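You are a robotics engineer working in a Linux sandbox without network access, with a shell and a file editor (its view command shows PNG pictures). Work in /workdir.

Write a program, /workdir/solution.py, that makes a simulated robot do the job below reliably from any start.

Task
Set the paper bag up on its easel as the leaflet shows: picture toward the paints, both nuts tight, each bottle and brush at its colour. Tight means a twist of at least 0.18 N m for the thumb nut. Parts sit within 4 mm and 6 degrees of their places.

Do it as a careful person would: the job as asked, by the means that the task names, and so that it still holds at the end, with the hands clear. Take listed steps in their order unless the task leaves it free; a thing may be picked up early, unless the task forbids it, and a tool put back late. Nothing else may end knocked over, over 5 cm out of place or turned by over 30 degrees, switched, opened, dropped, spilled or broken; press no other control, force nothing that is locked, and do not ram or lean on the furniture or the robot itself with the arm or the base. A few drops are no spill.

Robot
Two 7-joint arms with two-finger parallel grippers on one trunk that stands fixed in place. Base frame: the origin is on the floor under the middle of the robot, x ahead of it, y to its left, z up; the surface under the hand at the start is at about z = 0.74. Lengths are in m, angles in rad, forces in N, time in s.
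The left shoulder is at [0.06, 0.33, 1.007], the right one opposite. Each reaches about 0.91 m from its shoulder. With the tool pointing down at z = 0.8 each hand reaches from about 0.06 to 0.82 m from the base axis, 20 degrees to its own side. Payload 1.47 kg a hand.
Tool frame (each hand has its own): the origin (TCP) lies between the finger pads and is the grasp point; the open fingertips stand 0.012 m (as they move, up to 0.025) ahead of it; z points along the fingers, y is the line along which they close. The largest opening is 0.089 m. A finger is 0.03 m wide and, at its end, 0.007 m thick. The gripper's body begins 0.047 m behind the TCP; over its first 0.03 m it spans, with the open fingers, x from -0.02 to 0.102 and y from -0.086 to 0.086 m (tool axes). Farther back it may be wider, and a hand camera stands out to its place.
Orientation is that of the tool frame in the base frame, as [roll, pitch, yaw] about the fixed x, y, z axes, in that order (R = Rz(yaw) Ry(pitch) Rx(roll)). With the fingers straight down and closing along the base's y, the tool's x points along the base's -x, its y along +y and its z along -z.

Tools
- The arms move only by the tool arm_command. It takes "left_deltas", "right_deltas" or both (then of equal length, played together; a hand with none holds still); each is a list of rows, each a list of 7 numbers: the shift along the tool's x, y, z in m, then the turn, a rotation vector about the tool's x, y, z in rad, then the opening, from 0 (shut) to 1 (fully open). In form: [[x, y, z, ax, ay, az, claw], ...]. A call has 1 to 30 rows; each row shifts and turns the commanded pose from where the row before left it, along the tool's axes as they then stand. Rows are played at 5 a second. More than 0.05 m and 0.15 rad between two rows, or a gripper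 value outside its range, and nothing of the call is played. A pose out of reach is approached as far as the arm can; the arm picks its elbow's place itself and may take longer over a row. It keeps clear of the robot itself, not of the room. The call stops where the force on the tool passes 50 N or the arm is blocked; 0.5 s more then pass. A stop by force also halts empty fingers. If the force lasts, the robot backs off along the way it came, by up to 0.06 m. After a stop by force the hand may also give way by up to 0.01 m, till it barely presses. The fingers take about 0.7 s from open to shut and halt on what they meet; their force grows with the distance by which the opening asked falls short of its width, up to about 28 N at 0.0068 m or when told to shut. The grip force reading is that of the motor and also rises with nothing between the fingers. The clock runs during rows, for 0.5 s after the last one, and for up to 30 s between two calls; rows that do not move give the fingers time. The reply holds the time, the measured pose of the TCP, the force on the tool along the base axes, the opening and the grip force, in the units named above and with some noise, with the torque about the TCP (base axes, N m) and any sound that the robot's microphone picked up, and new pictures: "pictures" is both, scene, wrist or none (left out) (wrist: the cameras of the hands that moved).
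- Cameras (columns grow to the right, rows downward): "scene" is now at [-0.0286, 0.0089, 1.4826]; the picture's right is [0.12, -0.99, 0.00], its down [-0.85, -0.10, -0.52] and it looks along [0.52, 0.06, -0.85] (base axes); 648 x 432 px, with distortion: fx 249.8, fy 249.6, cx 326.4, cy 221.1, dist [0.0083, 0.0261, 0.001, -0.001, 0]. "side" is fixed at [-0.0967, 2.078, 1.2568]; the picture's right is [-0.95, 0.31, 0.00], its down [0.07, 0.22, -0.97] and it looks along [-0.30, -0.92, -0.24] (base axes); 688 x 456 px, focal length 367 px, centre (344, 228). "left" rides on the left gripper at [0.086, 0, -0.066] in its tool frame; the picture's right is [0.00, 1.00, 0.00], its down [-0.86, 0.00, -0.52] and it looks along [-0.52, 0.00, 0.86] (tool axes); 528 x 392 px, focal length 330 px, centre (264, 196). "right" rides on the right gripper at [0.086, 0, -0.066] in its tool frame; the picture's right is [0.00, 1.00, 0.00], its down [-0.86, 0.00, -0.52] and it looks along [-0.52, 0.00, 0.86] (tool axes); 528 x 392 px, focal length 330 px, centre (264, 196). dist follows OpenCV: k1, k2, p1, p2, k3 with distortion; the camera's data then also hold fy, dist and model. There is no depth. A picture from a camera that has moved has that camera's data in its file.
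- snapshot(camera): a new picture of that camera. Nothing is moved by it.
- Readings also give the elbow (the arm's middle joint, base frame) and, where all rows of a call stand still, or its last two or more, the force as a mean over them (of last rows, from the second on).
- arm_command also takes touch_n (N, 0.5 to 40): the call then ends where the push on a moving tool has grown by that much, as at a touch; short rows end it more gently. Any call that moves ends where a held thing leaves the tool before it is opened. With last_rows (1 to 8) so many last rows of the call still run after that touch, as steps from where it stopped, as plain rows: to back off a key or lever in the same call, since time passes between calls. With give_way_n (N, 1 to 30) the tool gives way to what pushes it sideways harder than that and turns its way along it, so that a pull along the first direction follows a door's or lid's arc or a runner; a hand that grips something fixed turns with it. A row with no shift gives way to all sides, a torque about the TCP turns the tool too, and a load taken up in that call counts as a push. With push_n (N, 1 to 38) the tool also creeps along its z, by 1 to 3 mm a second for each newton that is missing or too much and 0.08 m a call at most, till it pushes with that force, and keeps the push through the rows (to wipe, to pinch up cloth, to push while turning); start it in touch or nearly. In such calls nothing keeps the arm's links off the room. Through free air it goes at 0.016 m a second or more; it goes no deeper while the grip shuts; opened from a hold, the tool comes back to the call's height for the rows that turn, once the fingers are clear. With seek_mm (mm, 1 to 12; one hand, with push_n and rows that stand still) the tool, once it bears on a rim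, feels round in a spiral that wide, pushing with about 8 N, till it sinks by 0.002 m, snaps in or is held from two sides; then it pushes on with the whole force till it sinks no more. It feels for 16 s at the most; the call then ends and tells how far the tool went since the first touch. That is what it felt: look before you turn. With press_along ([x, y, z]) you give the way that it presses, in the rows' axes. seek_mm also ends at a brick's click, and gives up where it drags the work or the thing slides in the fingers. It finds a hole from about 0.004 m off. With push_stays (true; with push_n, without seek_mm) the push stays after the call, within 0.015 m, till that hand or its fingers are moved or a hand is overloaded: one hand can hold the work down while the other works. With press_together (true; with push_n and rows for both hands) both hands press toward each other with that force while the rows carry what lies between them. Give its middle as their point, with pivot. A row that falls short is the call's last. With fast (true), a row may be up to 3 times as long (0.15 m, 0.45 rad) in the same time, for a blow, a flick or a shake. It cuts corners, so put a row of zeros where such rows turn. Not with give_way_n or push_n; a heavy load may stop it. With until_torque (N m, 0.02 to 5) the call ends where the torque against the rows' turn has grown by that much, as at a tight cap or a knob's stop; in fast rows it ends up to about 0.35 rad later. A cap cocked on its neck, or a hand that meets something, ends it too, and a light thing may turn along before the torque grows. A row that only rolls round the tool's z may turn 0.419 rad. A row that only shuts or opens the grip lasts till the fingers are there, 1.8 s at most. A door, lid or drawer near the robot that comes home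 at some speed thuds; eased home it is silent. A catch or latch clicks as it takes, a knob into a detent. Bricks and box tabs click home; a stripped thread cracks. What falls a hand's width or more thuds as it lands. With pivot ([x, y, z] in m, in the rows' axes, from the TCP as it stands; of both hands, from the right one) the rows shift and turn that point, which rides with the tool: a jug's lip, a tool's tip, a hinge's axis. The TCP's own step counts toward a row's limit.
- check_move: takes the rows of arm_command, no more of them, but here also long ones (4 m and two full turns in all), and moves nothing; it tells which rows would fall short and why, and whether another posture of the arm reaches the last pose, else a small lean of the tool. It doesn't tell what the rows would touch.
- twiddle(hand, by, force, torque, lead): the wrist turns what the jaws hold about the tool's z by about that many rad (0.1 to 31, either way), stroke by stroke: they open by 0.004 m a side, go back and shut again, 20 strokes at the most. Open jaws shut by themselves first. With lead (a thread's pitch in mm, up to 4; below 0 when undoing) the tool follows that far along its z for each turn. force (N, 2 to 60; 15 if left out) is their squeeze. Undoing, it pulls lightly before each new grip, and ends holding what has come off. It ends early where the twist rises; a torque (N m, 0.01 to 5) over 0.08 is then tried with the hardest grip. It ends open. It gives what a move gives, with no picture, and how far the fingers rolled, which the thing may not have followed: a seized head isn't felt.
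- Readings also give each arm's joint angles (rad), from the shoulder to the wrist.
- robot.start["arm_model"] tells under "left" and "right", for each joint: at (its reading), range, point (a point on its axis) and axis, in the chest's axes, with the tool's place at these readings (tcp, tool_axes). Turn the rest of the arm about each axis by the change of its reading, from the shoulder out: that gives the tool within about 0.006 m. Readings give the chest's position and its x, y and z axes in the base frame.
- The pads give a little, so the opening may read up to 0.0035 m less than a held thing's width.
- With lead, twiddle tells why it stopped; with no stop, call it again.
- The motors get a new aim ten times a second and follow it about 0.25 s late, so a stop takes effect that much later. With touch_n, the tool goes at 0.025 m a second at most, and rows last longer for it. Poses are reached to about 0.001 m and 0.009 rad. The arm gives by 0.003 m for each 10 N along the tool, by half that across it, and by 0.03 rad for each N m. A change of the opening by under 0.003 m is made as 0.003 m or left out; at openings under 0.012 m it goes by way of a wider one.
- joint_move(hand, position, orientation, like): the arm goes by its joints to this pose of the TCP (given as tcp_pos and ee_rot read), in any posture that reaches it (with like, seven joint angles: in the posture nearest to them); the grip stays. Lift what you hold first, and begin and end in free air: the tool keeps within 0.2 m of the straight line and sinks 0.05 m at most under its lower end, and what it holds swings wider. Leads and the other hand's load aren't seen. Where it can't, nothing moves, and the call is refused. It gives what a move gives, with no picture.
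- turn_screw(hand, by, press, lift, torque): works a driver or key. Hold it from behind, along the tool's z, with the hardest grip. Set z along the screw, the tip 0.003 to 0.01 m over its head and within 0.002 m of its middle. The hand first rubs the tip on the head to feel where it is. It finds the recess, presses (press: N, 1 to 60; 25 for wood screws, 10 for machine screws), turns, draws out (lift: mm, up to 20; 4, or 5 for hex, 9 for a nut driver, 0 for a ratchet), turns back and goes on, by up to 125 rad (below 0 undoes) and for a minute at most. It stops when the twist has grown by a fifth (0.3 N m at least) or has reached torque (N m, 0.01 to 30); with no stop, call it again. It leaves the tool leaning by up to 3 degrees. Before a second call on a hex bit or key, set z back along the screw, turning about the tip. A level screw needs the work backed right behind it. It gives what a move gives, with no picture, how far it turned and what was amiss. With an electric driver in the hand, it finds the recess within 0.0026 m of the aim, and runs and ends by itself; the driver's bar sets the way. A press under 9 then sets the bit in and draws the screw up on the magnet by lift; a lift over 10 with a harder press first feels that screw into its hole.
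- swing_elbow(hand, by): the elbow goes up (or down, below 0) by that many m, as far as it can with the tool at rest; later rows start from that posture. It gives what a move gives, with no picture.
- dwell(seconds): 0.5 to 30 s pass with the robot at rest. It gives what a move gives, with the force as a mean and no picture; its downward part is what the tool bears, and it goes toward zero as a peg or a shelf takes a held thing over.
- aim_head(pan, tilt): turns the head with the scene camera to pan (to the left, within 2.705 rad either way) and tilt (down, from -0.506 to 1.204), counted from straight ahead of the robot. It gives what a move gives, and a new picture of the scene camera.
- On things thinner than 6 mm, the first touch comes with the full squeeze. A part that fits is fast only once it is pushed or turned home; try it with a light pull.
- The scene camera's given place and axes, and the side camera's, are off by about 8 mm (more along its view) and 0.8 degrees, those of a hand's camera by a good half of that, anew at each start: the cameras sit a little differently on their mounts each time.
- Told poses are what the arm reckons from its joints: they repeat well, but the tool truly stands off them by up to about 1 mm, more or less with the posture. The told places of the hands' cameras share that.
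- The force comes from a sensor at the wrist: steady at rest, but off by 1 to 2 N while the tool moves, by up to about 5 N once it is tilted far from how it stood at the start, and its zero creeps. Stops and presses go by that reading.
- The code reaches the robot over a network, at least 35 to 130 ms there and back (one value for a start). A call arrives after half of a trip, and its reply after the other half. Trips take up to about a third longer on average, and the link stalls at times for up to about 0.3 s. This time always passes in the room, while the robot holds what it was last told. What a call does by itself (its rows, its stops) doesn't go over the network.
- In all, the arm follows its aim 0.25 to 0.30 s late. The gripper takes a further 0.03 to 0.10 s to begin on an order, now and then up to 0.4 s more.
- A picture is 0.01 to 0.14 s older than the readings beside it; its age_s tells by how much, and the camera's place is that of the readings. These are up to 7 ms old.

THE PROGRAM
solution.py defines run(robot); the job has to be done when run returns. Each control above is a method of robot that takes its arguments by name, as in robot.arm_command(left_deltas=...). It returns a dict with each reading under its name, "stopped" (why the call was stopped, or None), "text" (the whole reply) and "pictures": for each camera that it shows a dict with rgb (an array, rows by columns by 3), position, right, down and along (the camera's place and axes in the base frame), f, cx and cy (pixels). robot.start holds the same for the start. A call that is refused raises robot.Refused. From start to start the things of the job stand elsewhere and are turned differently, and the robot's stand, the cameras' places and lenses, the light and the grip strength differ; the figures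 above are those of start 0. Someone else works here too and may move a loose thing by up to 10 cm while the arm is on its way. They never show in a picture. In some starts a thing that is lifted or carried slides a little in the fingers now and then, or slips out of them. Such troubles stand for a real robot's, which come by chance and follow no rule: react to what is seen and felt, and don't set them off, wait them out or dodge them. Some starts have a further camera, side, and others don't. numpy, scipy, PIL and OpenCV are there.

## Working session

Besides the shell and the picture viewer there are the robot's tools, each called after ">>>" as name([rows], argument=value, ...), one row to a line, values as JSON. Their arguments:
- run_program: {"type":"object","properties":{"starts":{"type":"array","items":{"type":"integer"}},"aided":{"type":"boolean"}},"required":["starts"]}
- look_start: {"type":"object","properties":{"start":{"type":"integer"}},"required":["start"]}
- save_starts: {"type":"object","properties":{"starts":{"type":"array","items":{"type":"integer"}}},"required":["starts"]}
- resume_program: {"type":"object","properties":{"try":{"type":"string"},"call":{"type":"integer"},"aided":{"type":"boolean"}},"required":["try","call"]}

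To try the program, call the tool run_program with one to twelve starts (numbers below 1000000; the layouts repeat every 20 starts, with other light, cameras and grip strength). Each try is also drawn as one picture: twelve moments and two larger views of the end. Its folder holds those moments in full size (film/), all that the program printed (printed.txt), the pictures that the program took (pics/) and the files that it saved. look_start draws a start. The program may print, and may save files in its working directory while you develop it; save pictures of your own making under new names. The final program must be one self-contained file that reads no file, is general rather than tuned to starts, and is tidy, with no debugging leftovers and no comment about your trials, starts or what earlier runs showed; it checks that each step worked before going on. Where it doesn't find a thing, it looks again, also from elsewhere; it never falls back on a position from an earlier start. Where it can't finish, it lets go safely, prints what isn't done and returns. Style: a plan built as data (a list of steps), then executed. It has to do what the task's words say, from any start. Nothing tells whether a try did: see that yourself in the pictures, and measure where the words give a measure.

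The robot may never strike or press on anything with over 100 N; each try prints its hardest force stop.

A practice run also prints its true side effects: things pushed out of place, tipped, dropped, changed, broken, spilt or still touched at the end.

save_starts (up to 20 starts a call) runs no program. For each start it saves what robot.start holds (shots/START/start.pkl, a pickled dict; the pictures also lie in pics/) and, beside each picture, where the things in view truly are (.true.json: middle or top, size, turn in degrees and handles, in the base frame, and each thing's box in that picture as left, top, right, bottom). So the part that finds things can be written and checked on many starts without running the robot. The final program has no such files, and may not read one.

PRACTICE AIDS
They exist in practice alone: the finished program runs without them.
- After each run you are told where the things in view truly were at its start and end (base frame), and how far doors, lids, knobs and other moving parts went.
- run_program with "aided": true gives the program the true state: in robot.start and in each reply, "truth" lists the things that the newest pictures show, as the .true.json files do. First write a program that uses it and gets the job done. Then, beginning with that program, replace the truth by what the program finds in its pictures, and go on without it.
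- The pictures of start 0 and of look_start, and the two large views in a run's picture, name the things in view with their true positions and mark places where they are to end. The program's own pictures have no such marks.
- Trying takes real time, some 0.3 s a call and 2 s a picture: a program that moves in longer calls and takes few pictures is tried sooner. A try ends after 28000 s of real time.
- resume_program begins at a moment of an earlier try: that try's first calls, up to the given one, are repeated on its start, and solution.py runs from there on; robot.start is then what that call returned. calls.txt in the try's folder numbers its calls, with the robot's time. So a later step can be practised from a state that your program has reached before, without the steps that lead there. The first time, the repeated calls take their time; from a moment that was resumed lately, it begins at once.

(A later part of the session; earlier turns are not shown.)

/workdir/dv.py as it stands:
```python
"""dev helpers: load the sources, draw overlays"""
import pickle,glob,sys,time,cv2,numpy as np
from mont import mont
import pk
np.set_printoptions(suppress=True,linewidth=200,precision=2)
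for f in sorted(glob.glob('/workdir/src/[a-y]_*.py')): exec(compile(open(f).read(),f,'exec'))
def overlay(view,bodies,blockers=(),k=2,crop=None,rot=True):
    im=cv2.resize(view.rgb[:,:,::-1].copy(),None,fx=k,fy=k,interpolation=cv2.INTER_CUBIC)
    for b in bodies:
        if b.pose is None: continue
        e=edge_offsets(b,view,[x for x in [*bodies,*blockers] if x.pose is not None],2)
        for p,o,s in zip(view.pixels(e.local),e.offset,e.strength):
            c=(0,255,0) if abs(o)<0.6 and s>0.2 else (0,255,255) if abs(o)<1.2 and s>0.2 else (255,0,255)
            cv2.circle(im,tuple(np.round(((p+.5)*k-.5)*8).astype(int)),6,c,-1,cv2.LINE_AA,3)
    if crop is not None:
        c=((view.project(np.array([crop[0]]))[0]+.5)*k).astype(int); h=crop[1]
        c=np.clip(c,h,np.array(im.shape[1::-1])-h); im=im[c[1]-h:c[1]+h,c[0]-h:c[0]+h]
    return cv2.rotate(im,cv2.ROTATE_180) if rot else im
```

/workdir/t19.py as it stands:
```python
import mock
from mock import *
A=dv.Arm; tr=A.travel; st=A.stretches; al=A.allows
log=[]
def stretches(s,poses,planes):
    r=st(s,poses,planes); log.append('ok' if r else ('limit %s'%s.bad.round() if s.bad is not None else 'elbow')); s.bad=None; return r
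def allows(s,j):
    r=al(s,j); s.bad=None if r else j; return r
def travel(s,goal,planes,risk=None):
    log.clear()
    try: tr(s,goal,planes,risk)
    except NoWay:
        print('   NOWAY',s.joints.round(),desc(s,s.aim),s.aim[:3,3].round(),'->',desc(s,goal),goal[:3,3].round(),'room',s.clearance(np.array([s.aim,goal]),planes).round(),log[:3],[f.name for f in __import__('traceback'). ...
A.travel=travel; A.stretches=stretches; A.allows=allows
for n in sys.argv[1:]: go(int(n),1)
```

```bash
cd /workdir && cat src/e_see.py
```

```text
# ------------------------------------------------------ finding the things

VIEW_PLAY = (0.7, 0.7, 0.7, 0.07, 0.07, 0.07)
MOUNT_PLAY = (4, 4, 7, 0.5, 0.5, 0.5)
LOOKS = np.array([turn(Z, way) @ turn(Y, -tilt) @ DOWN @ turn(Z, roll)
                  for tilt in (0, 18, 36, 54, 72) for way in ALL_ROUND[:12 if tilt else 1] for roll in ALL_ROUND])


class Scene:
    """What is known of the table, and the means to find out more."""

    def __init__(self, robot):
        self.robot = robot
        self.left, self.right = self.arms = Arm(robot, 'left'), Arm(robot, 'right')
        self.head_mount = Body(None, EYE)
        self.parts = kit()
        self.base, self.board = Body(BASE), Body(BOARD)
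        self.racks, self.table = Body(RACKS, EYE, self.board), Body(TABLE, EYE, self.board)
        self.keep_out = [Body(shape, EYE, self.board) for shape in [UNSURVEYED, *KEEP_OUT]]
        self.views = {}

    def other(self, arm):
        return self.left if arm is self.right else self.right

    def things(self, but=None):
        """All bodies that are known and can be seen."""
        found = [part for part in self.parts.values() if part.local is not None and part is not but]
        return [self.base, self.racks, self.board, *found]

    def obstacles(self, arm):
        if self.board.local is None:
            return planes_of([Body(UNKNOWN_ROOM, EYE), *self.other(arm).bodies()])
        lost = [Body(Shape([box(span(size + 40), span(size + 40), (0, size + 40), drawn=False)]),
                     shift(*part.last_seen[:2], self.board.pose[2, 3]))
                for part in self.parts.values() if part.local is None and part.last_seen is not None for size in [part.kind.size[2]]]
        return planes_of([*self.things(arm.held), *lost, self.table, *self.keep_out, *self.other(arm).bodies()])

    def photo(self, arm=None):
        """A new picture from an arm's camera, or from the head."""
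        camera = arm.side if arm else 'scene'
        picture = self.robot.snapshot(camera=camera)['pictures'][camera]
        blinds = [body for each in self.arms for body in each.bodies()[:1 if each is arm else 2]]
        return View(picture, arm.mount if arm else self.head_mount, blinds)

    def park(self, arm):
        """Takes the arm out of the way, and the other one first if that hems it in."""
        try:
            self.stand_aside(arm)
        except NoWay:
            self.stand_aside(self.other(arm))
            self.stand_aside(arm)

    def stand_aside(self, arm):
        if not arm.parked:
            poses = np.array([shift(x, arm.sign * y, 1120) @ turn(Z, yaw) @ DOWN
                              for x, y in ((330, 410), (330, 470), (300, 540)) for yaw in ALL_ROUND])
            self.go_to_best(arm, poses, abs(arm.posture(poses).roll - arm.roll) / 60 - abs(poses[:, 1, 3]) / 100)
            if not arm.held and arm.jaws < WIDE_OPEN:
                arm.grip(WIDE_OPEN)
            arm.parked = True

    def move(self, arm, goal):
        """Takes the arm to goal, and the other one out of its way if need be.  A load is kept low and off the table's edge."""
        def risk(tools):
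            x, y, height = carry(inv(self.board.pose) @ tools @ arm.held.local, arm.held.shape.middle)[:, 0].T
            return (height + 40) @ (1 + 3 * ramp(x, -40, -200) + ramp(x, 100, 200) + ramp(abs(y), 350, 500))

        other = self.other(arm)
        if arm.clearance(goal[None], planes_of(other.bodies()))[0] < 15:
            self.park(other)
        try:
            arm.travel(goal, self.obstacles(arm), arm.held and risk)
        except NoWay:
            if other.parked:
                raise
            self.park(other)
            arm.travel(goal, self.obstacles(arm), arm.held and risk)

    def back_off(self, arm, goals):
        """Goes straight toward that one of the goals to which the way is clearest."""
        planes = self.obstacles(arm)
        ways = [between(arm.aim, goal, 10, 5) for goal in goals]
        ways = [way[:max(1, np.argmin(np.r_[arm.posture(way).slack > 4, False]))] for way in ways]
        arm.play(max(ways, key=lambda way: np.minimum(arm.clearance(way, planes), 3).mean() + len(way) / 8))

    def get_clear(self, arm):
        """Draws the hand off whatever it touches, and out of the space in which a lost part may stand."""
        room = arm.clearance(arm.pose[None], self.obstacles(arm))[0]
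        if room < 5:
            length = 40 - min(room, 0)
            away = shift(*40 * unit(arm.pose[:3, 3] - self.other(arm).pose[:3, 3])) @ arm.aim
            self.back_off(arm, [raised(arm.aim, length), arm.aim @ shift(z=-length), away])

    def go_to_best(self, arm, poses, costs, planes=None, accept=lambda pose: True):
        """Goes to the cheapest of the poses that is clear and can be reached."""
        planes = self.obstacles(arm) if planes is None else planes
        costs = costs + arm.strain(poses)
        order = np.argsort(costs)[:min(1200, np.isfinite(costs).sum())]
        fit = (pose for pose in poses[order] if accept(pose) and arm.clearance(pose[None], planes)[0] > 22)
        for pose in islice(fit, 5):
            with suppress(NoWay):
                return arm.travel(pose, planes)
        raise NoWay(f'the {arm.side} hand finds no place to go to')

    def look(self, arm, target, distance, along, yaw=None, planes=None, past=()):
        """A picture of target from about that distance and along about that direction, past the given things."""
        aims = np.array([shift(*-reach * unit(np.array([aside, 0, 1]))) for reach in (distance, 1.25 * distance)
                         for aside in (0, 0.3, -0.3)])
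        cameras = (shift(*target) @ LOOKS @ LENS @ shift(*-inv(LENS)[:3, :3] @ LENS[:3, 3]))[:, None] @ aims
        off_middle = np.tile([0, 0.5, 0.5, 0.7, 1.2, 1.2], len(LOOKS))
        cameras = cameras.reshape(-1, 4, 4)
        tools = cameras @ inv(LENS)
        costs = (off_middle + (angle_between(target - cameras[:, :3, 3], along) / 18) ** 2
                 + norm(tools[:, :3, 3] - arm.pose[:3, 3], axis=1) / 400)
        if yaw is None:
            costs += abs(arm.posture(tools).roll - arm.roll) / 120
        else:
            costs += (angle_between(tools[:, :3, 1], rotate(turn(Z, yaw), Y)) / 30) ** 2
        blinds = planes_of([*self.other(arm).bodies(), *past]) - [0, 0, 0, 10]
        blinds = blinds[gaps(blinds, target[None])[0] > 0]
        self.go_to_best(arm, tools, costs, planes, lambda tool: entry(blinds, (tool @ LENS)[:3, 3], target[None])[0] > 1)
        return self.photo(arm)

    def look_over(self, arm, spot, distance, yaw, slant):
        """A picture of a spot on the board with the hand turned by yaw and the sight slanting from the upright."""
        yaw = arm.sign * yaw + heading(self.board.pose)
        along = rotate(turn(Z, yaw) @ turn(Y, -slant), -Z)
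        return self.look(arm, carry(self.board.pose, (*spot, BASE_TOP))[0], distance, along, yaw)

    def find_easel(self):
        """Finds the base roughly from the head, or else from the hands."""
        def glances():
            yield self.photo()
            for arm in self.arms:
                self.park(arm)
            for pan, tilt in ((0, 0.95), (0.3, 0.8), (-0.3, 0.8)):
                self.robot.aim_head(pan=pan, tilt=tilt)
                yield self.photo()
            for arm in self.arms:
                yield self.look(arm, np.array([560, arm.sign * 80, TABLE_HEIGHT]), 450, X - 2 * Z)
                self.park(arm)
        for view in glances():
            fit, pose = spot_base(view)
            if fit > 0.7:
                self.base.put(pose)
                self.board.put(pose)
                return
        raise Trouble('the base is nowhere to be seen')

    def survey(self, side):
        """Learns from several views of the base how this hand's camera sits, then looks over its half of the board."""
        arm = getattr(self, side)
        self.park(self.other(arm))
        first, views = not self.views, []
        for yaw, slant in ((0, 38), (90, 12), (180, 0), (270, 32)):
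            view = self.look_over(arm, (0, 0), 270, yaw, slant)
            if first and not views:
                fit, pose = spot_base(view)
                if fit < 0.6:
                    raise Trouble('the base is not where the head saw it')
                self.base.put(pose)
                self.board.put(pose)
            seen, _ = climb(BASE, self.base.pose, self.base.pose, (6, 6, 5, 0.5, 0.5, 0.8), [(view, view.depth([]))], 12)
            view.local = inv(view.camera) @ self.base.pose @ inv(seen) @ view.camera
            views.append(view)
        spread = (10, 10, 0.3, 0.05, 0.05, 2) if first else (0.5, 0.5, 0.2, 0.02, 0.02, 0.1)
        adjust(views, [self.base], {self.base: (self.base.pose, spread)},
               loose={arm.mount: MOUNT_PLAY, **dict.fromkeys(views, VIEW_PLAY)})
        if agreement(self.base, views, [self.base])[0] < 0.5:
            raise Trouble(f'the {side} camera does not make out the base')
        self.base.put(levelled(self.base.pose))
        if first:
            self.board.put(self.base.pose)
        views += [self.look_over(arm, (-60, arm.sign * 290), 340, yaw, slant) for yaw, slant in ((270, 5), (90, 25), (20, 38))]
        self.views[side] = views

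    def take_stock(self):
        """Finds the board and every part in the survey's pictures."""
        views = [view for side in self.views.values() for view in side]
        sights = [(view, view.depth([self.base])) for view in views]
        for spread in (3, 40):
            pose, _ = climb(RACKS, self.board.pose, self.board.pose, (spread, spread, 0, 0, 0, spread / 6), sights)
            self.board.put(pose)
            adjust(views, [self.board, self.racks], {self.board: (pose, (2, 2, 0.01, 0.01, 0.01, 0.3))}, [self.base])
            if agreement(self.racks, views, self.things())[0] > 0.35:
                break
        missing = [part for part in sorted(self.parts.values(), key=lambda part: not part.racks) if not self.search(part, views)]
        for part in missing:
            with suppress(Trouble):
                self.find(part)
        self.keep_out = [body for body in self.keep_out if body.shape is not UNSURVEYED]

    def headroom(self, points, but):
        """How far each point is above what is under it."""
        share = entry(planes_of([self.table, *self.things(but)]), self.board.pose[:3, 3] + 1e7 * Z, points.reshape(-1, 3))
        return ((np.minimum(share, 1.0001) - 1) * 1e7).reshape(points.shape[:-1])

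    def resting(self, part, poses):
        """The poses, raised or lowered until the part rests on what is under it."""
        room = self.headroom(carry(poses, part.shape.rims[::len(part.shape.rims) // 60 + 1]), part).min(1)
        return twist(room[:, None] * [0, 0, -1, 0, 0, 0]) @ poses

    def likely_spots(self, part, sights):
        """The places on the table at which the pictures agree best on the part's colour."""
        ground = carry(self.board.pose, np.mgrid[-232:190:6, -640:465:6, :1].reshape(3, -1).T)
        ground[:, 2] -= self.headroom(ground, part)
        points = np.vstack([ground + height * Z for height in (5, 13, 24, 40, 60)])
        votes = np.zeros(len(points))
        for view, depth in sights:
            local = carry(inv(view.camera), points)
            pixels = view.pixels(local)
            cells = view.index(pixels)
            shown = cv2.blur(view.colours[part.kind.colour].astype(np.float32), (5, 5))
            votes += shown[cells] * (view.inside(pixels) & (local[:, 2] < depth[cells]) & (local[:, 2] > 30))
        for twin in self.things(part):
            if twin.shape is part.shape:
                votes[gaps(twin.planes, points).min(-1) < 8] = 0
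        for _ in range(4):
            spot = points[votes.argmax()]
            if votes.max() > 0.3:
                yield spot
            votes[norm((points - spot)[:, :2], axis=1) < 30] = 0

    @staticmethod
    def nearest(sights, points):
        """The few sights that show these points best."""
        def size(sight):
            view, depth = sight
            local = carry(inv(view.camera), points)
            pixels = view.pixels(local)
            shown = view.inside(pixels) & (local[:, 2] > 30) & (local[:, 2] < depth[view.index(pixels)] + 4)
            return (shown / norm(local, axis=1)).sum()
        return sorted(filter(size, sights), key=size)[-4:]

    def in_work_area(self, points):
        return gaps(Body(WORK_AREA, self.board.pose).planes, points).min(-1) < 0

    def seeds(self, part, sights):
        """Yields batches of poses to try: resting where the part's colour shows, and along straight edges."""
        def turned(count, rests):
            return twist(RANDOM.uniform(0, 360, (count, 1)) * [0, 0, 0, 0, 0, 1]) @ RANDOM.choice(rests, count)

        def placed(turns, points, spot):
            turns[:, :3, 3] = spot - rotate(turns, points[:, None])[:, 0]
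            return turns

        for spot, rest in product(self.likely_spots(part, sights), part.kind.rests) if part.kind is not upright() else []:
            yield self.resting(part, placed(turned(600, [rest]), RANDOM.choice(part.shape.rims, (600, 2)).mean(1), spot))
        if part.kind.size.max() > 120:
            ends, support = lines_in_space(sights)
            support *= self.in_work_area(ends).all(1)
            for _ in range(12):
                if support.max(initial=0) > 0:
                    a, b = ends[support.argmax()]
                    way, turns, edges = unit(b - a), turned(8000, part.kind.rests), RANDOM.choice(part.shape.edges, 8000)
                    along = unit(rotate(turns, edges[:, None, 3:6])[:, 0])
                    along *= np.sign(along @ way + 1e-9)[:, None]
                    near = np.argsort(-along @ way + RANDOM.uniform(0, 0.2, 8000))[:1000]
                    swing = unit(np.cross(along, way)) * angle_between(along, way)[:, None]
                    yield placed((twist(np.c_[0 * swing, swing]) @ turns)[near], edges[near, :3], (a + b) / 2)
                    support *= (norm(np.cross(ends - a, way), axis=-1) > 10).any(1)

    def guesses(self, part, sights):
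        """Yields lists of poses in which the part fits the pictures much alike, the best list first."""
        size = part.kind.size
        spread = np.r_[3 + size / 15, 700 / np.maximum(np.roll(size, 1), np.roll(size, 2)).clip(50, None)]
        slides = twist(np.linspace(-0.5, 0.5, 41)[:, None] * np.r_[size * (size == size.max()), 0, 0, 0])

        def best_of(poses):
            scores = match(part.shape, poses, sights, rough=True) - 1e5 * ~self.in_work_area(carry(poses, part.shape.middle)[:, 0])
            return poses[scores.argmax()], scores.max()

        def polished(pose):
            return climb(part.shape, pose, pose @ shift(*part.shape.middle), spread,
                         self.nearest(sights, carry(pose, part.shape.rims)) or sights, 10)

        starts = sorted(map(best_of, self.seeds(part, sights)), key=lambda guess: -guess[1])[:6]
        for pose, score in sorted((polished(pose) for pose, _ in starts), key=lambda guess: -guess[1])[:3]:
            rivals = [(pose, score), *(polished(best_of(pose @ alike @ slides)[0]) for alike in (EYE, *part.kind.lookalikes))]
            yield [pose for pose, score in rivals if score > size.max() / 2]

    def shows(self, part, poses, spread, sights, pivot):
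        """Fits the part near each of these poses, and keeps it at the one that the pictures show best, if any."""
        sights = self.nearest(sights, np.vstack([carry(pose, part.shape.rims) for pose in poses])) if poses else []
        views, fits = [view for view, _ in sights], []
        for pose in poses if views else []:
            part.put(pose)
            adjust(views, [part], {part: (shift(*carry(pose, pivot)[0]), spread)}, self.things())
            share, length = agreement(part, views, self.things())
            (balance,), (area,) = painted(part.shape, part.pose[None], sights)
            if share > 0.55 and length > 80 and balance > -0.6 * area - 50:
                fits.append(((share - 0.5) * length + COLOUR_WEIGHT * balance, part.pose))
        part.put(max(fits, key=lambda fit: fit[0], default=(0, None))[1])
        return bool(fits)

    def homes(self, part):
        """The poses in which a rack or the easel would hold the part."""
        return [self.board.pose @ rack for rack in part.racks] + [self.base.pose @ part.place] * (part.last_seen is not None)

    def at_home(self, part):
        return any(norm(untwist(inv(home) @ part.pose)) < 8 for home in self.homes(part))

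    def search(self, part, views):
        """Looks for the part in these pictures: in the racks and on the easel first, then anywhere and lying anyhow."""
        others = self.things(part)
        sights = [(view.without(others), view.depth(others)) for view in views]
        part.put(None)
        for home in self.homes(part):
            middle = carry(home, part.shape.middle)[0]
            taken = any(other.shape is not BOARD and norm(other.middle - middle) < 20 for other in others)
            rivals = [home @ alike for alike in (EYE, *part.kind.lookalikes) if alike[2, 2] > 0]
            if not taken and self.shows(part, rivals, (1, 1, 0.3, 1, 1, 1.5), sights, pivot=(0, 0, 0)):
                return True
        for rivals in self.guesses(part, sights) if sights else []:
            if self.shows(part, rivals, (3, 3, 3, 6, 6, 6), sights, pivot=part.shape.middle):
                self.square_up(part)
                outline = carry(part.pose, np.vstack([part.shape.edges[:, :3], part.shape.corners]))
                gap, room = gaps(planes_of([self.table, *others]), outline).min(), self.headroom(outline, part).min()
                if abs(gap) < 6 and all(norm(part.middle - spot) > 8 for spot in part.mistaken):
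                    self.lay_down(part, raised(part.pose, -room * (abs(room) < 2)))
                    return True
                part.put(None)
        return False

    @staticmethod
    def lay_down(part, pose):
        """Takes the part to be at this pose; a round one with its x axis as far down as may be."""
        axis = pose[:3, 2]
        slant = turn(Z, np.degrees(np.arctan2(axis[1], axis[0]))) @ turn(Y, angle_between(axis, Z))
        part.put(shift(*pose[:3, 3]) @ slant if part.kind.round else pose)

    def square_up(self, part):
        """Takes a part that stands all but level as level, and one that has no top as right side up."""
        middle = part.shape.middle
        if part.kind.flips and part.pose[2, 2] < -0.45:
            part.put(part.pose @ shift(*middle) @ turn(Y, 180) @ shift(*-middle))
        level = levelled(part.pose @ shift(*middle)) @ shift(*-middle)
        if norm(carry(level, part.shape.corners) - carry(part.pose, part.shape.corners), axis=1).max() < 1.8:
            part.put(level, part.parent)

    def look_twice(self, point, distance, aside):
        """Pictures of a point from above and from both sides, with the nearer hand."""
        arm, views = min(self.arms, key=lambda arm: norm(arm.shoulder - point) + 1000 * bool(arm.held)), []
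        self.park(self.other(arm))
        for along in (0.15 * X - Z + 0.4 * aside, 0.15 * X - Z - 0.4 * aside):
            with suppress(NoWay):
                views.append(self.look(arm, point, distance, along))
        return views

    def find(self, part):
        """Looks about for a part until it is found: where it was last seen, and then all over the table."""
        spots = [(x, y) for y in (0, -280, 280, -500) for x in (-100, 100)]
        if part.last_seen is not None:
            here = carry(inv(self.board.pose), part.last_seen)[0, :2]
            spots = [here] + sorted(spots, key=lambda spot: norm(spot - here))
        views, distance = [], 310 + part.kind.size[2] / 2
        for arm in self.arms:
            self.get_clear(arm)
        for spot in spots:
            aside = rotate(turn(Z, RANDOM.uniform(40, 140)), X)
            views += self.look_twice(carry(self.board.pose, (*spot, 20))[0], distance, aside)
            self.follow_base(views[-2:])
            if self.search(part, views[-6:]) and part.kind.lookalikes and not self.at_home(part):
                views += self.look_twice(part.middle, distance - 80, rotate(turn(Z, 90), aside))
                self.search(part, views[-4:])
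            if part.local is not None:
                return
        part.mistaken = []
        raise Trouble(f'the {part.name} is nowhere to be seen')

    def follow_base(self, views):
        """Finds the base anew if the pictures do not show it where it was.  Returns whether it has moved."""
        known, (share, length) = self.base.local, agreement(self.base, views, self.things())
        if share > 0.5 or length < 300:
            return False
        sights = [(view, view.depth([self.racks, *(arm.held for arm in self.arms if arm.held)])) for view in views]
        for start in chain([known], (pose for fit, pose in map(spot_base, views) if fit > 0.5)):
            start = raised(start, known[2, 3] - start[2, 3])
            self.base.put(climb(BASE, start, start, (6, 6, 0, 0, 0, 1.5), sights, 12)[0])
            if agreement(self.base, views, self.things())[0] > max(share + 0.15, 0.45):
                return True
        self.base.put(known)
        return False

    def gauge(self, part, views, frame, spread, wide=None):
        """Fits the part and the easel together, so that the cameras' errors drop out.

        spread tells how far the part may be off along frame's axes.  A pose as far off as wide
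        is taken instead if the pictures clearly show it.  Returns whether the part shows.
        """
        posts = [each for each in self.parts.values() if each.seated and each is not part and each.kind in (upright(), bar())]
        things, loose = self.things(), dict.fromkeys(views, VIEW_PLAY)
        known = {body: body.local for body in (self.base, *posts, part)}

        def fit(pose=None):
            for body, local in known.items():
                body.local = local
            if pose is not None:
                part.put(pose, part.parent)
            free = {self.base: (self.base.pose, (0.7, 0.7, 0.1, 0.01, 0.01, 0.2)),
                    **{each: (each.pose, (0.25, 0.25, 0.1, 0.2, 0.2, 0.3)) for each in posts}, part: (frame, spread)}
            adjust(views, list(known), free, things, loose)
            return part.pose

        def rating(pose, rival):
            part.put(pose, part.parent)
            return agreement(part, views, things, rival)

        def evidence(pose):
            share, length = rating(pose, pose @ shift(z=5))
            return (share - 0.4) * length

        best = fit()
        if self.follow_base(views):
            known[self.base] = self.base.local
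            best = fit()
        if wide is not None:
            far, _ = climb(part.shape, best, frame, wide, [(view, view.depth(self.things(part))) for view in views], 12)
            far = fit(max((far @ shift(z=z) for z in np.arange(-3 * wide[2], 3 * wide[2], 1.2)), key=evidence))
            (share, length), (rival_share, _) = rating(far, best), rating(best, far)
            best = far if length > 40 and share > max(rival_share + 0.15, 0.5) else fit()
        share, length = rating(best, None)
        return share > 0.55 and length > 40

    def resight(self, part, view):
        """Whether the part still shows where it was known to be; if so, its pose is refined."""
        before, parent = part.pose, part.parent
        if self.gauge(part, [view], shift(*part.middle), (0.8, 0.8, 0.3, 0.3, 0.3, 0.6), (4, 4, 0.3, 1.2, 1.2, 3)):
            self.square_up(part)
            return True
        part.put(before, parent)
        return False
```

```bash
cd /workdir && cat mock.py; ./build.sh dev "" ; cat build.sh; timeout 300 python t19.py 7 | uniq | head -30 | cut -c1-220
```

```text
"""kinematic mock with truth for perception: checks planning on all layouts"""
from dv import *
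import dv
import os; FLIP=int(os.environ.get('FLIP',0))
class Refused(Exception): pass
class Mock:
    Refused=Refused
    def __init__(s,n):
        s.start=pk.start(n); s.n=n; s.time=0; s.calls=0; s.T={};s.o={};s.q={}
        for side in('left','right'):
            a=Arm(s,side); s.T[side]=a.pose; s.o[side]=a.opening; s.q[side]=a.joints
        s.model={side:Arm(s,side) for side in s.T}; s.width=None; s.turned=0; s.limit=set(); s.ymin=0; s.swings=0; s.jm=0; s.j2=0
    def reply(s,stopped=None):
        r={'stopped':stopped,'text':stopped or ''}
        for side,T in s.T.items():
            at=s.model[side].posture(T)
            r.update({side+'_tcp_pos':T[:3,3]/1000,side+'_ee_rot':Rotation.from_matrix(T[:3,:3]).as_euler('xyz'),side+'_opening':s.o[side]/1000,side+'_elbow':s.model[side].links(s.q[side])[0][3]/1000,side+'_wrist_force':[0,0,0],side+'_joint angles':np.radians(s.q[side])})
        return r
    def arm_command(s,**k):
        side='left' if 'left_deltas' in k else 'right'; rows=np.array(k[side+'_deltas']); assert 1<=len(rows)<=30
        lim=3 if k.get('fast') else 1
        assert norm(rows[:,:3],axis=1).max()<=0.05*lim and norm(rows[:,3:6],axis=1).max()<=0.15*lim and 0<=rows[:,6].min() and rows[:,6].max()<=1,rows
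        s.calls+=1; s.time+=0.7+0.2*len(rows); stop=None
        for r in rows:
            s.move(side,s.T[side]@twist([*r[:3]*1000,*np.degrees(r[3:6])])); s.o[side]=r[6]*89 if r[6]>0 else s.width-1
            if 'until_torque' in k:
                s.turned+=np.degrees(norm(r[3:6]))
                if s.turned>2200: stop='the torque grew; now the measured'; break
        return s.reply(stop)
    def check_move(s,**k): return {'text':'ok'}
    def jac(s,side):
        p,ax,T=s.model[side].links(s.q[side]); p=np.r_[p,T[None,:3,3]]; return np.r_[np.radians(np.cross(ax,p[7]-p[:7])).T,ax.T],p
    def move(s,side,G):
        for b in between(s.T[side],G,8,2):
            J,p=s.jac(side); a=s.model[side]; R=np.eye(3)
            for ax,d in zip(a.axes,s.q[side]-a.rest): R=R@cv2.Rodrigues(ax*np.radians(d))[0]
            R=R@a.pose[:3,:3]; e=np.r_[b[:3,3]-p[7],np.degrees(cv2.Rodrigues(b[:3,:3]@R.T)[0][:,0])]; r=a.ranges; W=np.ones(7)
            for _ in range(2):
                dq=W*(np.linalg.pinv(J*W,1e-3)@e); W=W*~((s.q[side]+dq<r[:,0])|(s.q[side]+dq>r[:,1]))
            s.q[side]=s.q[side]+dq; s.T[side]=b; s.j2=max(s.j2,abs(s.q[side][2]))
            r=s.model[side].ranges
            if s.q[side][3]<30 and not s.limit: print('   STRAIGHT',side,s.q[side].round(),desc(s.model[side],b),b[:3,3].round(),[f.name for f in __import__('traceback').extract_stack()[4:-2]])
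            if ((s.q[side]<r[:,0]).any() or (s.q[side]>r[:,1]).any()) and not s.limit: print('   LIMIT',side,s.q[side].round(),desc(s.model[side],b),b[:3,3].round(),[f.name for f in __import__('traceback').extract_stack()[4:-2]])
            if (s.q[side]<r[:,0]).any() or (s.q[side]>r[:,1]).any(): s.limit.add((side,int(np.argmax((s.q[side]<r[:,0])|(s.q[side]>r[:,1])))))
            if side=='right': s.ymin=min(s.ymin,p[3,1])
    def joint_move(s,hand,position,orientation,like):
        s.q[hand]=np.degrees(like); s.time+=2.5; s.jm+=1; return s.reply()
    def swing_elbow(s,hand,by):
        z0=s.jac(hand)[1][3,2]
        for _ in range(25):
            J,p=s.jac(hand); nul=np.linalg.svd(J)[2][-1]; z=[s.model[hand].links(s.q[hand]+k*nul*0.7)[0][3,2] for k in(-1,0,1)]
            if np.argmax(z)==1: break
            s.q[hand]=s.q[hand]+(np.argmax(z)-1)*nul*0.7
        s.swings+=1; s.time+=3; return s.reply()
def true_poses(n):
    B=shift(*pk.basepos(n)*1000,749); out={}; nuts=['left nut','right nut']
    for t in pk.truth(n):
        c=np.array(t['centre'])*1000
        if 'slotted' in t['name']: out['bar']=shift(*c)@turn(Z,t['yaw']+90)@shift(z=-5)
        if 'bottle' in t['name']: out['red bottle' if 'red' in t['name'] else 'green bottle']=shift(*c)@(turn(Z,-90)@turn(Y,90) if t['tilt']>45 else EYE)@shift(z=-50)
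        if 'nut' in t['name'] and nuts: out[nuts.pop(0)]=shift(*c)@turn(Z,180)@turn(Y,t['tilt'] or FLIP)@shift(z=-7)
    return B,out
def desc(arm,T):
    at=arm.posture(T); return f"{arm.side[0]} tilt {angle_between(T[:3,2],-Z):.0f} cam {np.round((T[:3,:3]@X),1)} slack {at.slack:.0f} roll {at.roll:.0f} bend {at.bend:.0f}"
def go(n,verbose=True):
    robot=Mock(n); B,poses=true_poses(n)
    class J(Job):
        def photo(s,arm=None): return SimpleNamespace(told=EYE,camera=EYE)
        def find_easel(s): s.base.put(B); s.board.put(B)
        def survey(s,side):
            arm=getattr(s,side); s.park(s.other(arm))
            for spot,d,yaw,slant in [((0,0),270,y,sl) for y,sl in ((0, 38), (90, 12), (180, 0), (270, 32))]+[((-60,arm.sign*290),340,y,sl) for y,sl in((270, 5), (90, 25), (20, 38))]:
                s.look_over(arm,spot,d,yaw,slant)
                if verbose>1: print('  look',desc(arm,arm.pose),arm.pose[:3,3].round(),round(robot.time))
        def take_stock(s):
            for p in s.parts.values():
                if p.racks: p.put(B@p.racks[0])
                elif p.name in poses: p.put(poses[p.name])
                else: p.put(B@shift(-140,-150-60*('left' in p.name))); print('  made up',p.name)
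            s.keep_out=s.keep_out[1:]
        def resight(s,p,v): return True
        def gauge(s,*a): return True
        def find(s,part,near=None): part.put(part.last)
        def let_go(s,arm,e):
            p=arm.held; Job.let_go(s,arm,e); p.last=s.resting(p,levelled(p.pose)[None])[0] if p.kind.flips and not e else raised(p.pose,6.2-4*(not e and p.pose[2,2]<.5))
            if p.kind is nut() and not e:
                t=angle_between(p.pose[:3,2],Z); s.lay_down(p,p.pose); p.last=s.resting(p,(p.pose@shift(z=7)@turn(Y,(0 if t<70 else 90 if t<113 else 180)-t)@shift(z=-7))[None])[0]; print('      nut put at tilt',round(t))
            p.put(p.last,p.parent)
        def pick(s,part,pose,arm,grip,back):
            part.put(pose); robot.width=grip.width; print(f'  {part.name}: pick',desc(arm,part.pose@grip.tool),'at',carry(grip.tool,[0,0,fingertip(grip.width)])[0].round(),'w',grip.width,'back',back[:3,3].round(),f'{time.time()-t0:.0f}s'); Job.pick(s,part,pose,arm,grip,back)
        def lower_into(s,arm,place):
            p=arm.held; hid=s.placing_strain(arm,p,p.local[None],place)[0]-max(arm.strain(place.pose()@inv(p.local)),arm.strain(raised(place.pose()@inv(p.local),place.clear+p.slide)))
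            print('      place',desc(arm,raised(place.pose()@inv(p.local),place.clear)),'final' if place.final else 'SPARE','HIDDEN' if hid>1 else '',round(float(s.placing_room(p,p.local,arm.opening+1,place)),1)); s.hid=hid>1; Job.lower_into(s,arm,place)
        def watch(s,arm,place): Job.watch(s,arm,place); h=s.other(arm); print(f"      watch {arm.held.name}",'NONE' if h.parked else '',desc(h,h.pose),'along',(h.pose@LENS)[:3,2].round(1))
        def choose_grip(s,part,places):
            t=time.time(); r=Job.choose_grip(s,part,places); return r
        def choose_stroke(s,part):
            r=Job.choose_stroke(s,part); robot.turned=0; robot.width=27; print('      stroke',desc(r[0],r[1]),r[2]); return r
    for st in PLAN: st.action=getattr(J,st.action.__name__)
    dv.Job=J; t0=time.time(); run(robot); dv.Job=Job
    print('start',n,'robot time',round(robot.time),'calls',robot.calls,'cpu',round(time.time()-t0),'swings',robot.swings,'jm',robot.jm,'j2',round(robot.j2),'limits',robot.limit,'elbow y rel',round(robot.ymin-B[1,3]))
if __name__=='__main__':
    for n in map(int,sys.argv[2:]): print('=== start',n,pk.basepos(n)); go(n,int(sys.argv[1]))
2080 solution.py
#!/bin/bash
# build.sh final | dev [extra python line]
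cd /workdir; cat src/[a-y]_*.py > solution.py
if [ "$1" != final ]; then cat src/z_debug.py >> solution.py; echo "$2" >> solution.py; fi
python -c "exec(open('solution.py').read())" && wc -l solution.py
  right upright: pick r tilt 40 cam [-0.  -0.8 -0.6] slack 37 roll 98 bend 49 at [ 0. 12. 96.] w 24 back [  0.   0. -85.] 4s
      place r tilt 40 cam [-0.  -0.8 -0.6] slack 59 roll 77 bend 68 final  1.0
      watch right upright  l tilt 18 cam [-0.8 -0.5 -0.2] slack 117 roll -111 bend 40 along [ 0.7  0.1 -0.7]
  left upright: pick l tilt 20 cam [ 0.9 -0.   0.3] slack 200 roll 9 bend 33 at [  6.  -0. 158.] w 24 back [  0.   0. -67.] 4s
      place l tilt 20 cam [ 0.9 -0.   0.3] slack 48 roll 33 bend 57 final  0.1
      watch left upright  r tilt 36 cam [ 0.1 -0.9 -0.5] slack 218 roll 65 bend 25 along [ 0.2  0.9 -0.4]
  bag: pick l tilt 50 cam [ 0.   0.6 -0.8] slack 20 roll 72 bend 84 at [ -0. -11. 156.] w 5 back [-62.   0. -52.] 5s
      place l tilt 50 cam [ 0.   0.6 -0.8] slack 16 roll 75 bend 87 SPARE HIDDEN 0.2
      watch bag  r tilt 18 cam [-0.8  0.5 -0.2] slack 30 roll -107 bend 53 along [ 0.7 -0.1 -0.7]
  bag: pick l tilt 50 cam [-0.   0.6 -0.8] slack 20 roll 72 bend 84 at [ -0. -11. 156.] w 5 back [-62.   0. -52.] 6s
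      place l tilt 50 cam [ 0.   0.6 -0.8] slack 16 roll 75 bend 87 SPARE HIDDEN 0.2
      watch bag  r tilt 18 cam [-0.8  0.5 -0.2] slack 30 roll -107 bend 53 along [ 0.7 -0.1 -0.7]
  bag: pick l tilt 50 cam [-0.   0.6 -0.8] slack 20 roll 72 bend 84 at [ -0. -11. 156.] w 5 back [-62.   0. -52.] 6s
      place l tilt 50 cam [ 0.   0.6 -0.8] slack 16 roll 75 bend 87 SPARE HIDDEN 0.2
      watch bag  r tilt 18 cam [-0.8  0.5 -0.2] slack 30 roll -107 bend 53 along [ 0.7 -0.1 -0.7]
  bag: pick l tilt 50 cam [-0.   0.6 -0.8] slack 20 roll 72 bend 84 at [ -0. -11. 156.] w 5 back [-62.   0. -52.] 7s
      place l tilt 50 cam [ 0.   0.6 -0.8] slack 16 roll 75 bend 87 SPARE HIDDEN 0.2
      watch bag  r tilt 18 cam [-0.8  0.5 -0.2] slack 30 roll -107 bend 53 along [ 0.7 -0.1 -0.7]
  bag: pick l tilt 50 cam [-0.   0.6 -0.8] slack 20 roll 72 bend 84 at [ -0. -11. 156.] w 5 back [-62.   0. -52.] 7s
      place l tilt 50 cam [ 0.   0.6 -0.8] slack 16 roll 75 bend 87 SPARE HIDDEN 0.2
      watch bag  r tilt 18 cam [-0.8  0.5 -0.2] slack 30 roll -107 bend 53 along [ 0.7 -0.1 -0.7]
Trying to slide the bag in: the bag is not in its place
  bag: pick l tilt 50 cam [-0.   0.6 -0.8] slack 20 roll 72 bend 84 at [ -0. -11. 156.] w 5 back [-62.   0. -52.] 8s
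      place l tilt 50 cam [ 0.   0.6 -0.8] slack 16 roll 75 bend 87 SPARE HIDDEN 0.2
      watch bag  r tilt 18 cam [-0.8  0.5 -0.2] slack 30 roll -107 bend 53 along [ 0.7 -0.1 -0.7]
  bag: pick l tilt 50 cam [-0.   0.6 -0.8] slack 20 roll 72 bend 84 at [ -0. -11. 156.] w 5 back [-62.   0. -52.] 9s
      place l tilt 50 cam [ 0.   0.6 -0.8] slack 16 roll 75 bend 87 SPARE HIDDEN 0.2
      watch bag  r tilt 18 cam [-0.8  0.5 -0.2] slack 30 roll -107 bend 53 along [ 0.7 -0.1 -0.7]
  bag: pick l tilt 50 cam [ 0.   0.6 -0.8] slack 20 roll 72 bend 84 at [ -0. -11. 156.] w 5 back [-62.   0. -52.] 10s
      place l tilt 50 cam [ 0.   0.6 -0.8] slack 16 roll 75 bend 87 SPARE HIDDEN 0.2Traceback (most recent call last):
  File "/workdir/t19.py", line 11, in travel
    try: tr(s,goal,planes,risk)
         ~~^^^^^^^^^^^^^^^^^^^^
  File "/workdir/src/d_arm.py", line 249, in travel
    raise NoWay(f'the {self.side} hand has no clear way')
dv.NoWay: the left hand has no clear way

During handling of the above exception, another exception occurred:

Traceback (most recent call last):
  File "/workdir/t19.py", line 15, in <module>
    for n in sys.argv[1:]: go(int(n),1)
                           ~~^^^^^^^^^^
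  File "/workdir/mock.py", line 100, in go
    dv.Job=J; t0=time.time(); run(robot); dv.Job=Job
                              ~~~^^^^^^^
  File "/workdir/src/f_job.py", line 478, in run
    each.action(job, *each.arguments)
    ~~~~~~~~~~~^^^^^^^^^^^^^^^^^^^^^^
  File "/workdir/src/f_job.py", line 438, in finish
    self.park(arm)
    ~~~~~~~~~^^^^^
  File "/workdir/src/e_see.py", line 48, in park
    self.stand_aside(arm)
    ~~~~~~~~~~~~~~~~^^^^^
  File "/workdir/src/e_see.py", line 57, in stand_aside
    self.go_to_best(arm, poses, abs(arm.posture(poses).roll - arm.roll) / 60 - abs(poses[:, 1, 3]) / 100)
    ~~~~~~~~~~~~~~~^^^^^^^^^^^^^^^^^^^^^^^^^^^^^^^^^^^^^^^^^^^^^^^^^^^^^^^^^^^^^^^^^^^^^^^^^^^^^^^^^^^^^^
  File "/workdir/src/e_see.py", line 102, in go_to_best
    return arm.travel(pose, planes)
           ~~~~~~~~~~^^^^^^^^^^^^^^
  File "/workdir/t19.py", line 13, in travel
    print('   NOWAY',s.joints.round(),desc(s,s.aim),s.aim[:3,3].round(),'->',desc(s,goal),goal[:3,3].round(),'room',s.clearance(np.array([s.aim,goal]),planes).round(),log[:3],[f.name for f in __import__('traceback').extract_stack()[3:-1]]); raise
    ~~~~~^^^^^^^^^^^^^^^^^^^^^^^^^^^^^^^^^^^^^^^^^^^^^^^^^^^^^^^^^^^^^^^^^^^^^^^^^^^^^^^^^^^^^^^^^^^^^^^^^^^^^^^^^^^^^^^^^^^^^^^^^^^^^^^^^^^^^^^^^^^^^^^^^^^^^^^^^^^^^^^^^^^^^^^^^^^^^^^^^^^^^^^^^^^^^^^^^^^^^^^^^^^^^^^^^^^^^^^^^^^^^^^^^^^^^^
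BrokenPipeError: [Errno 32] Broken pipe
```

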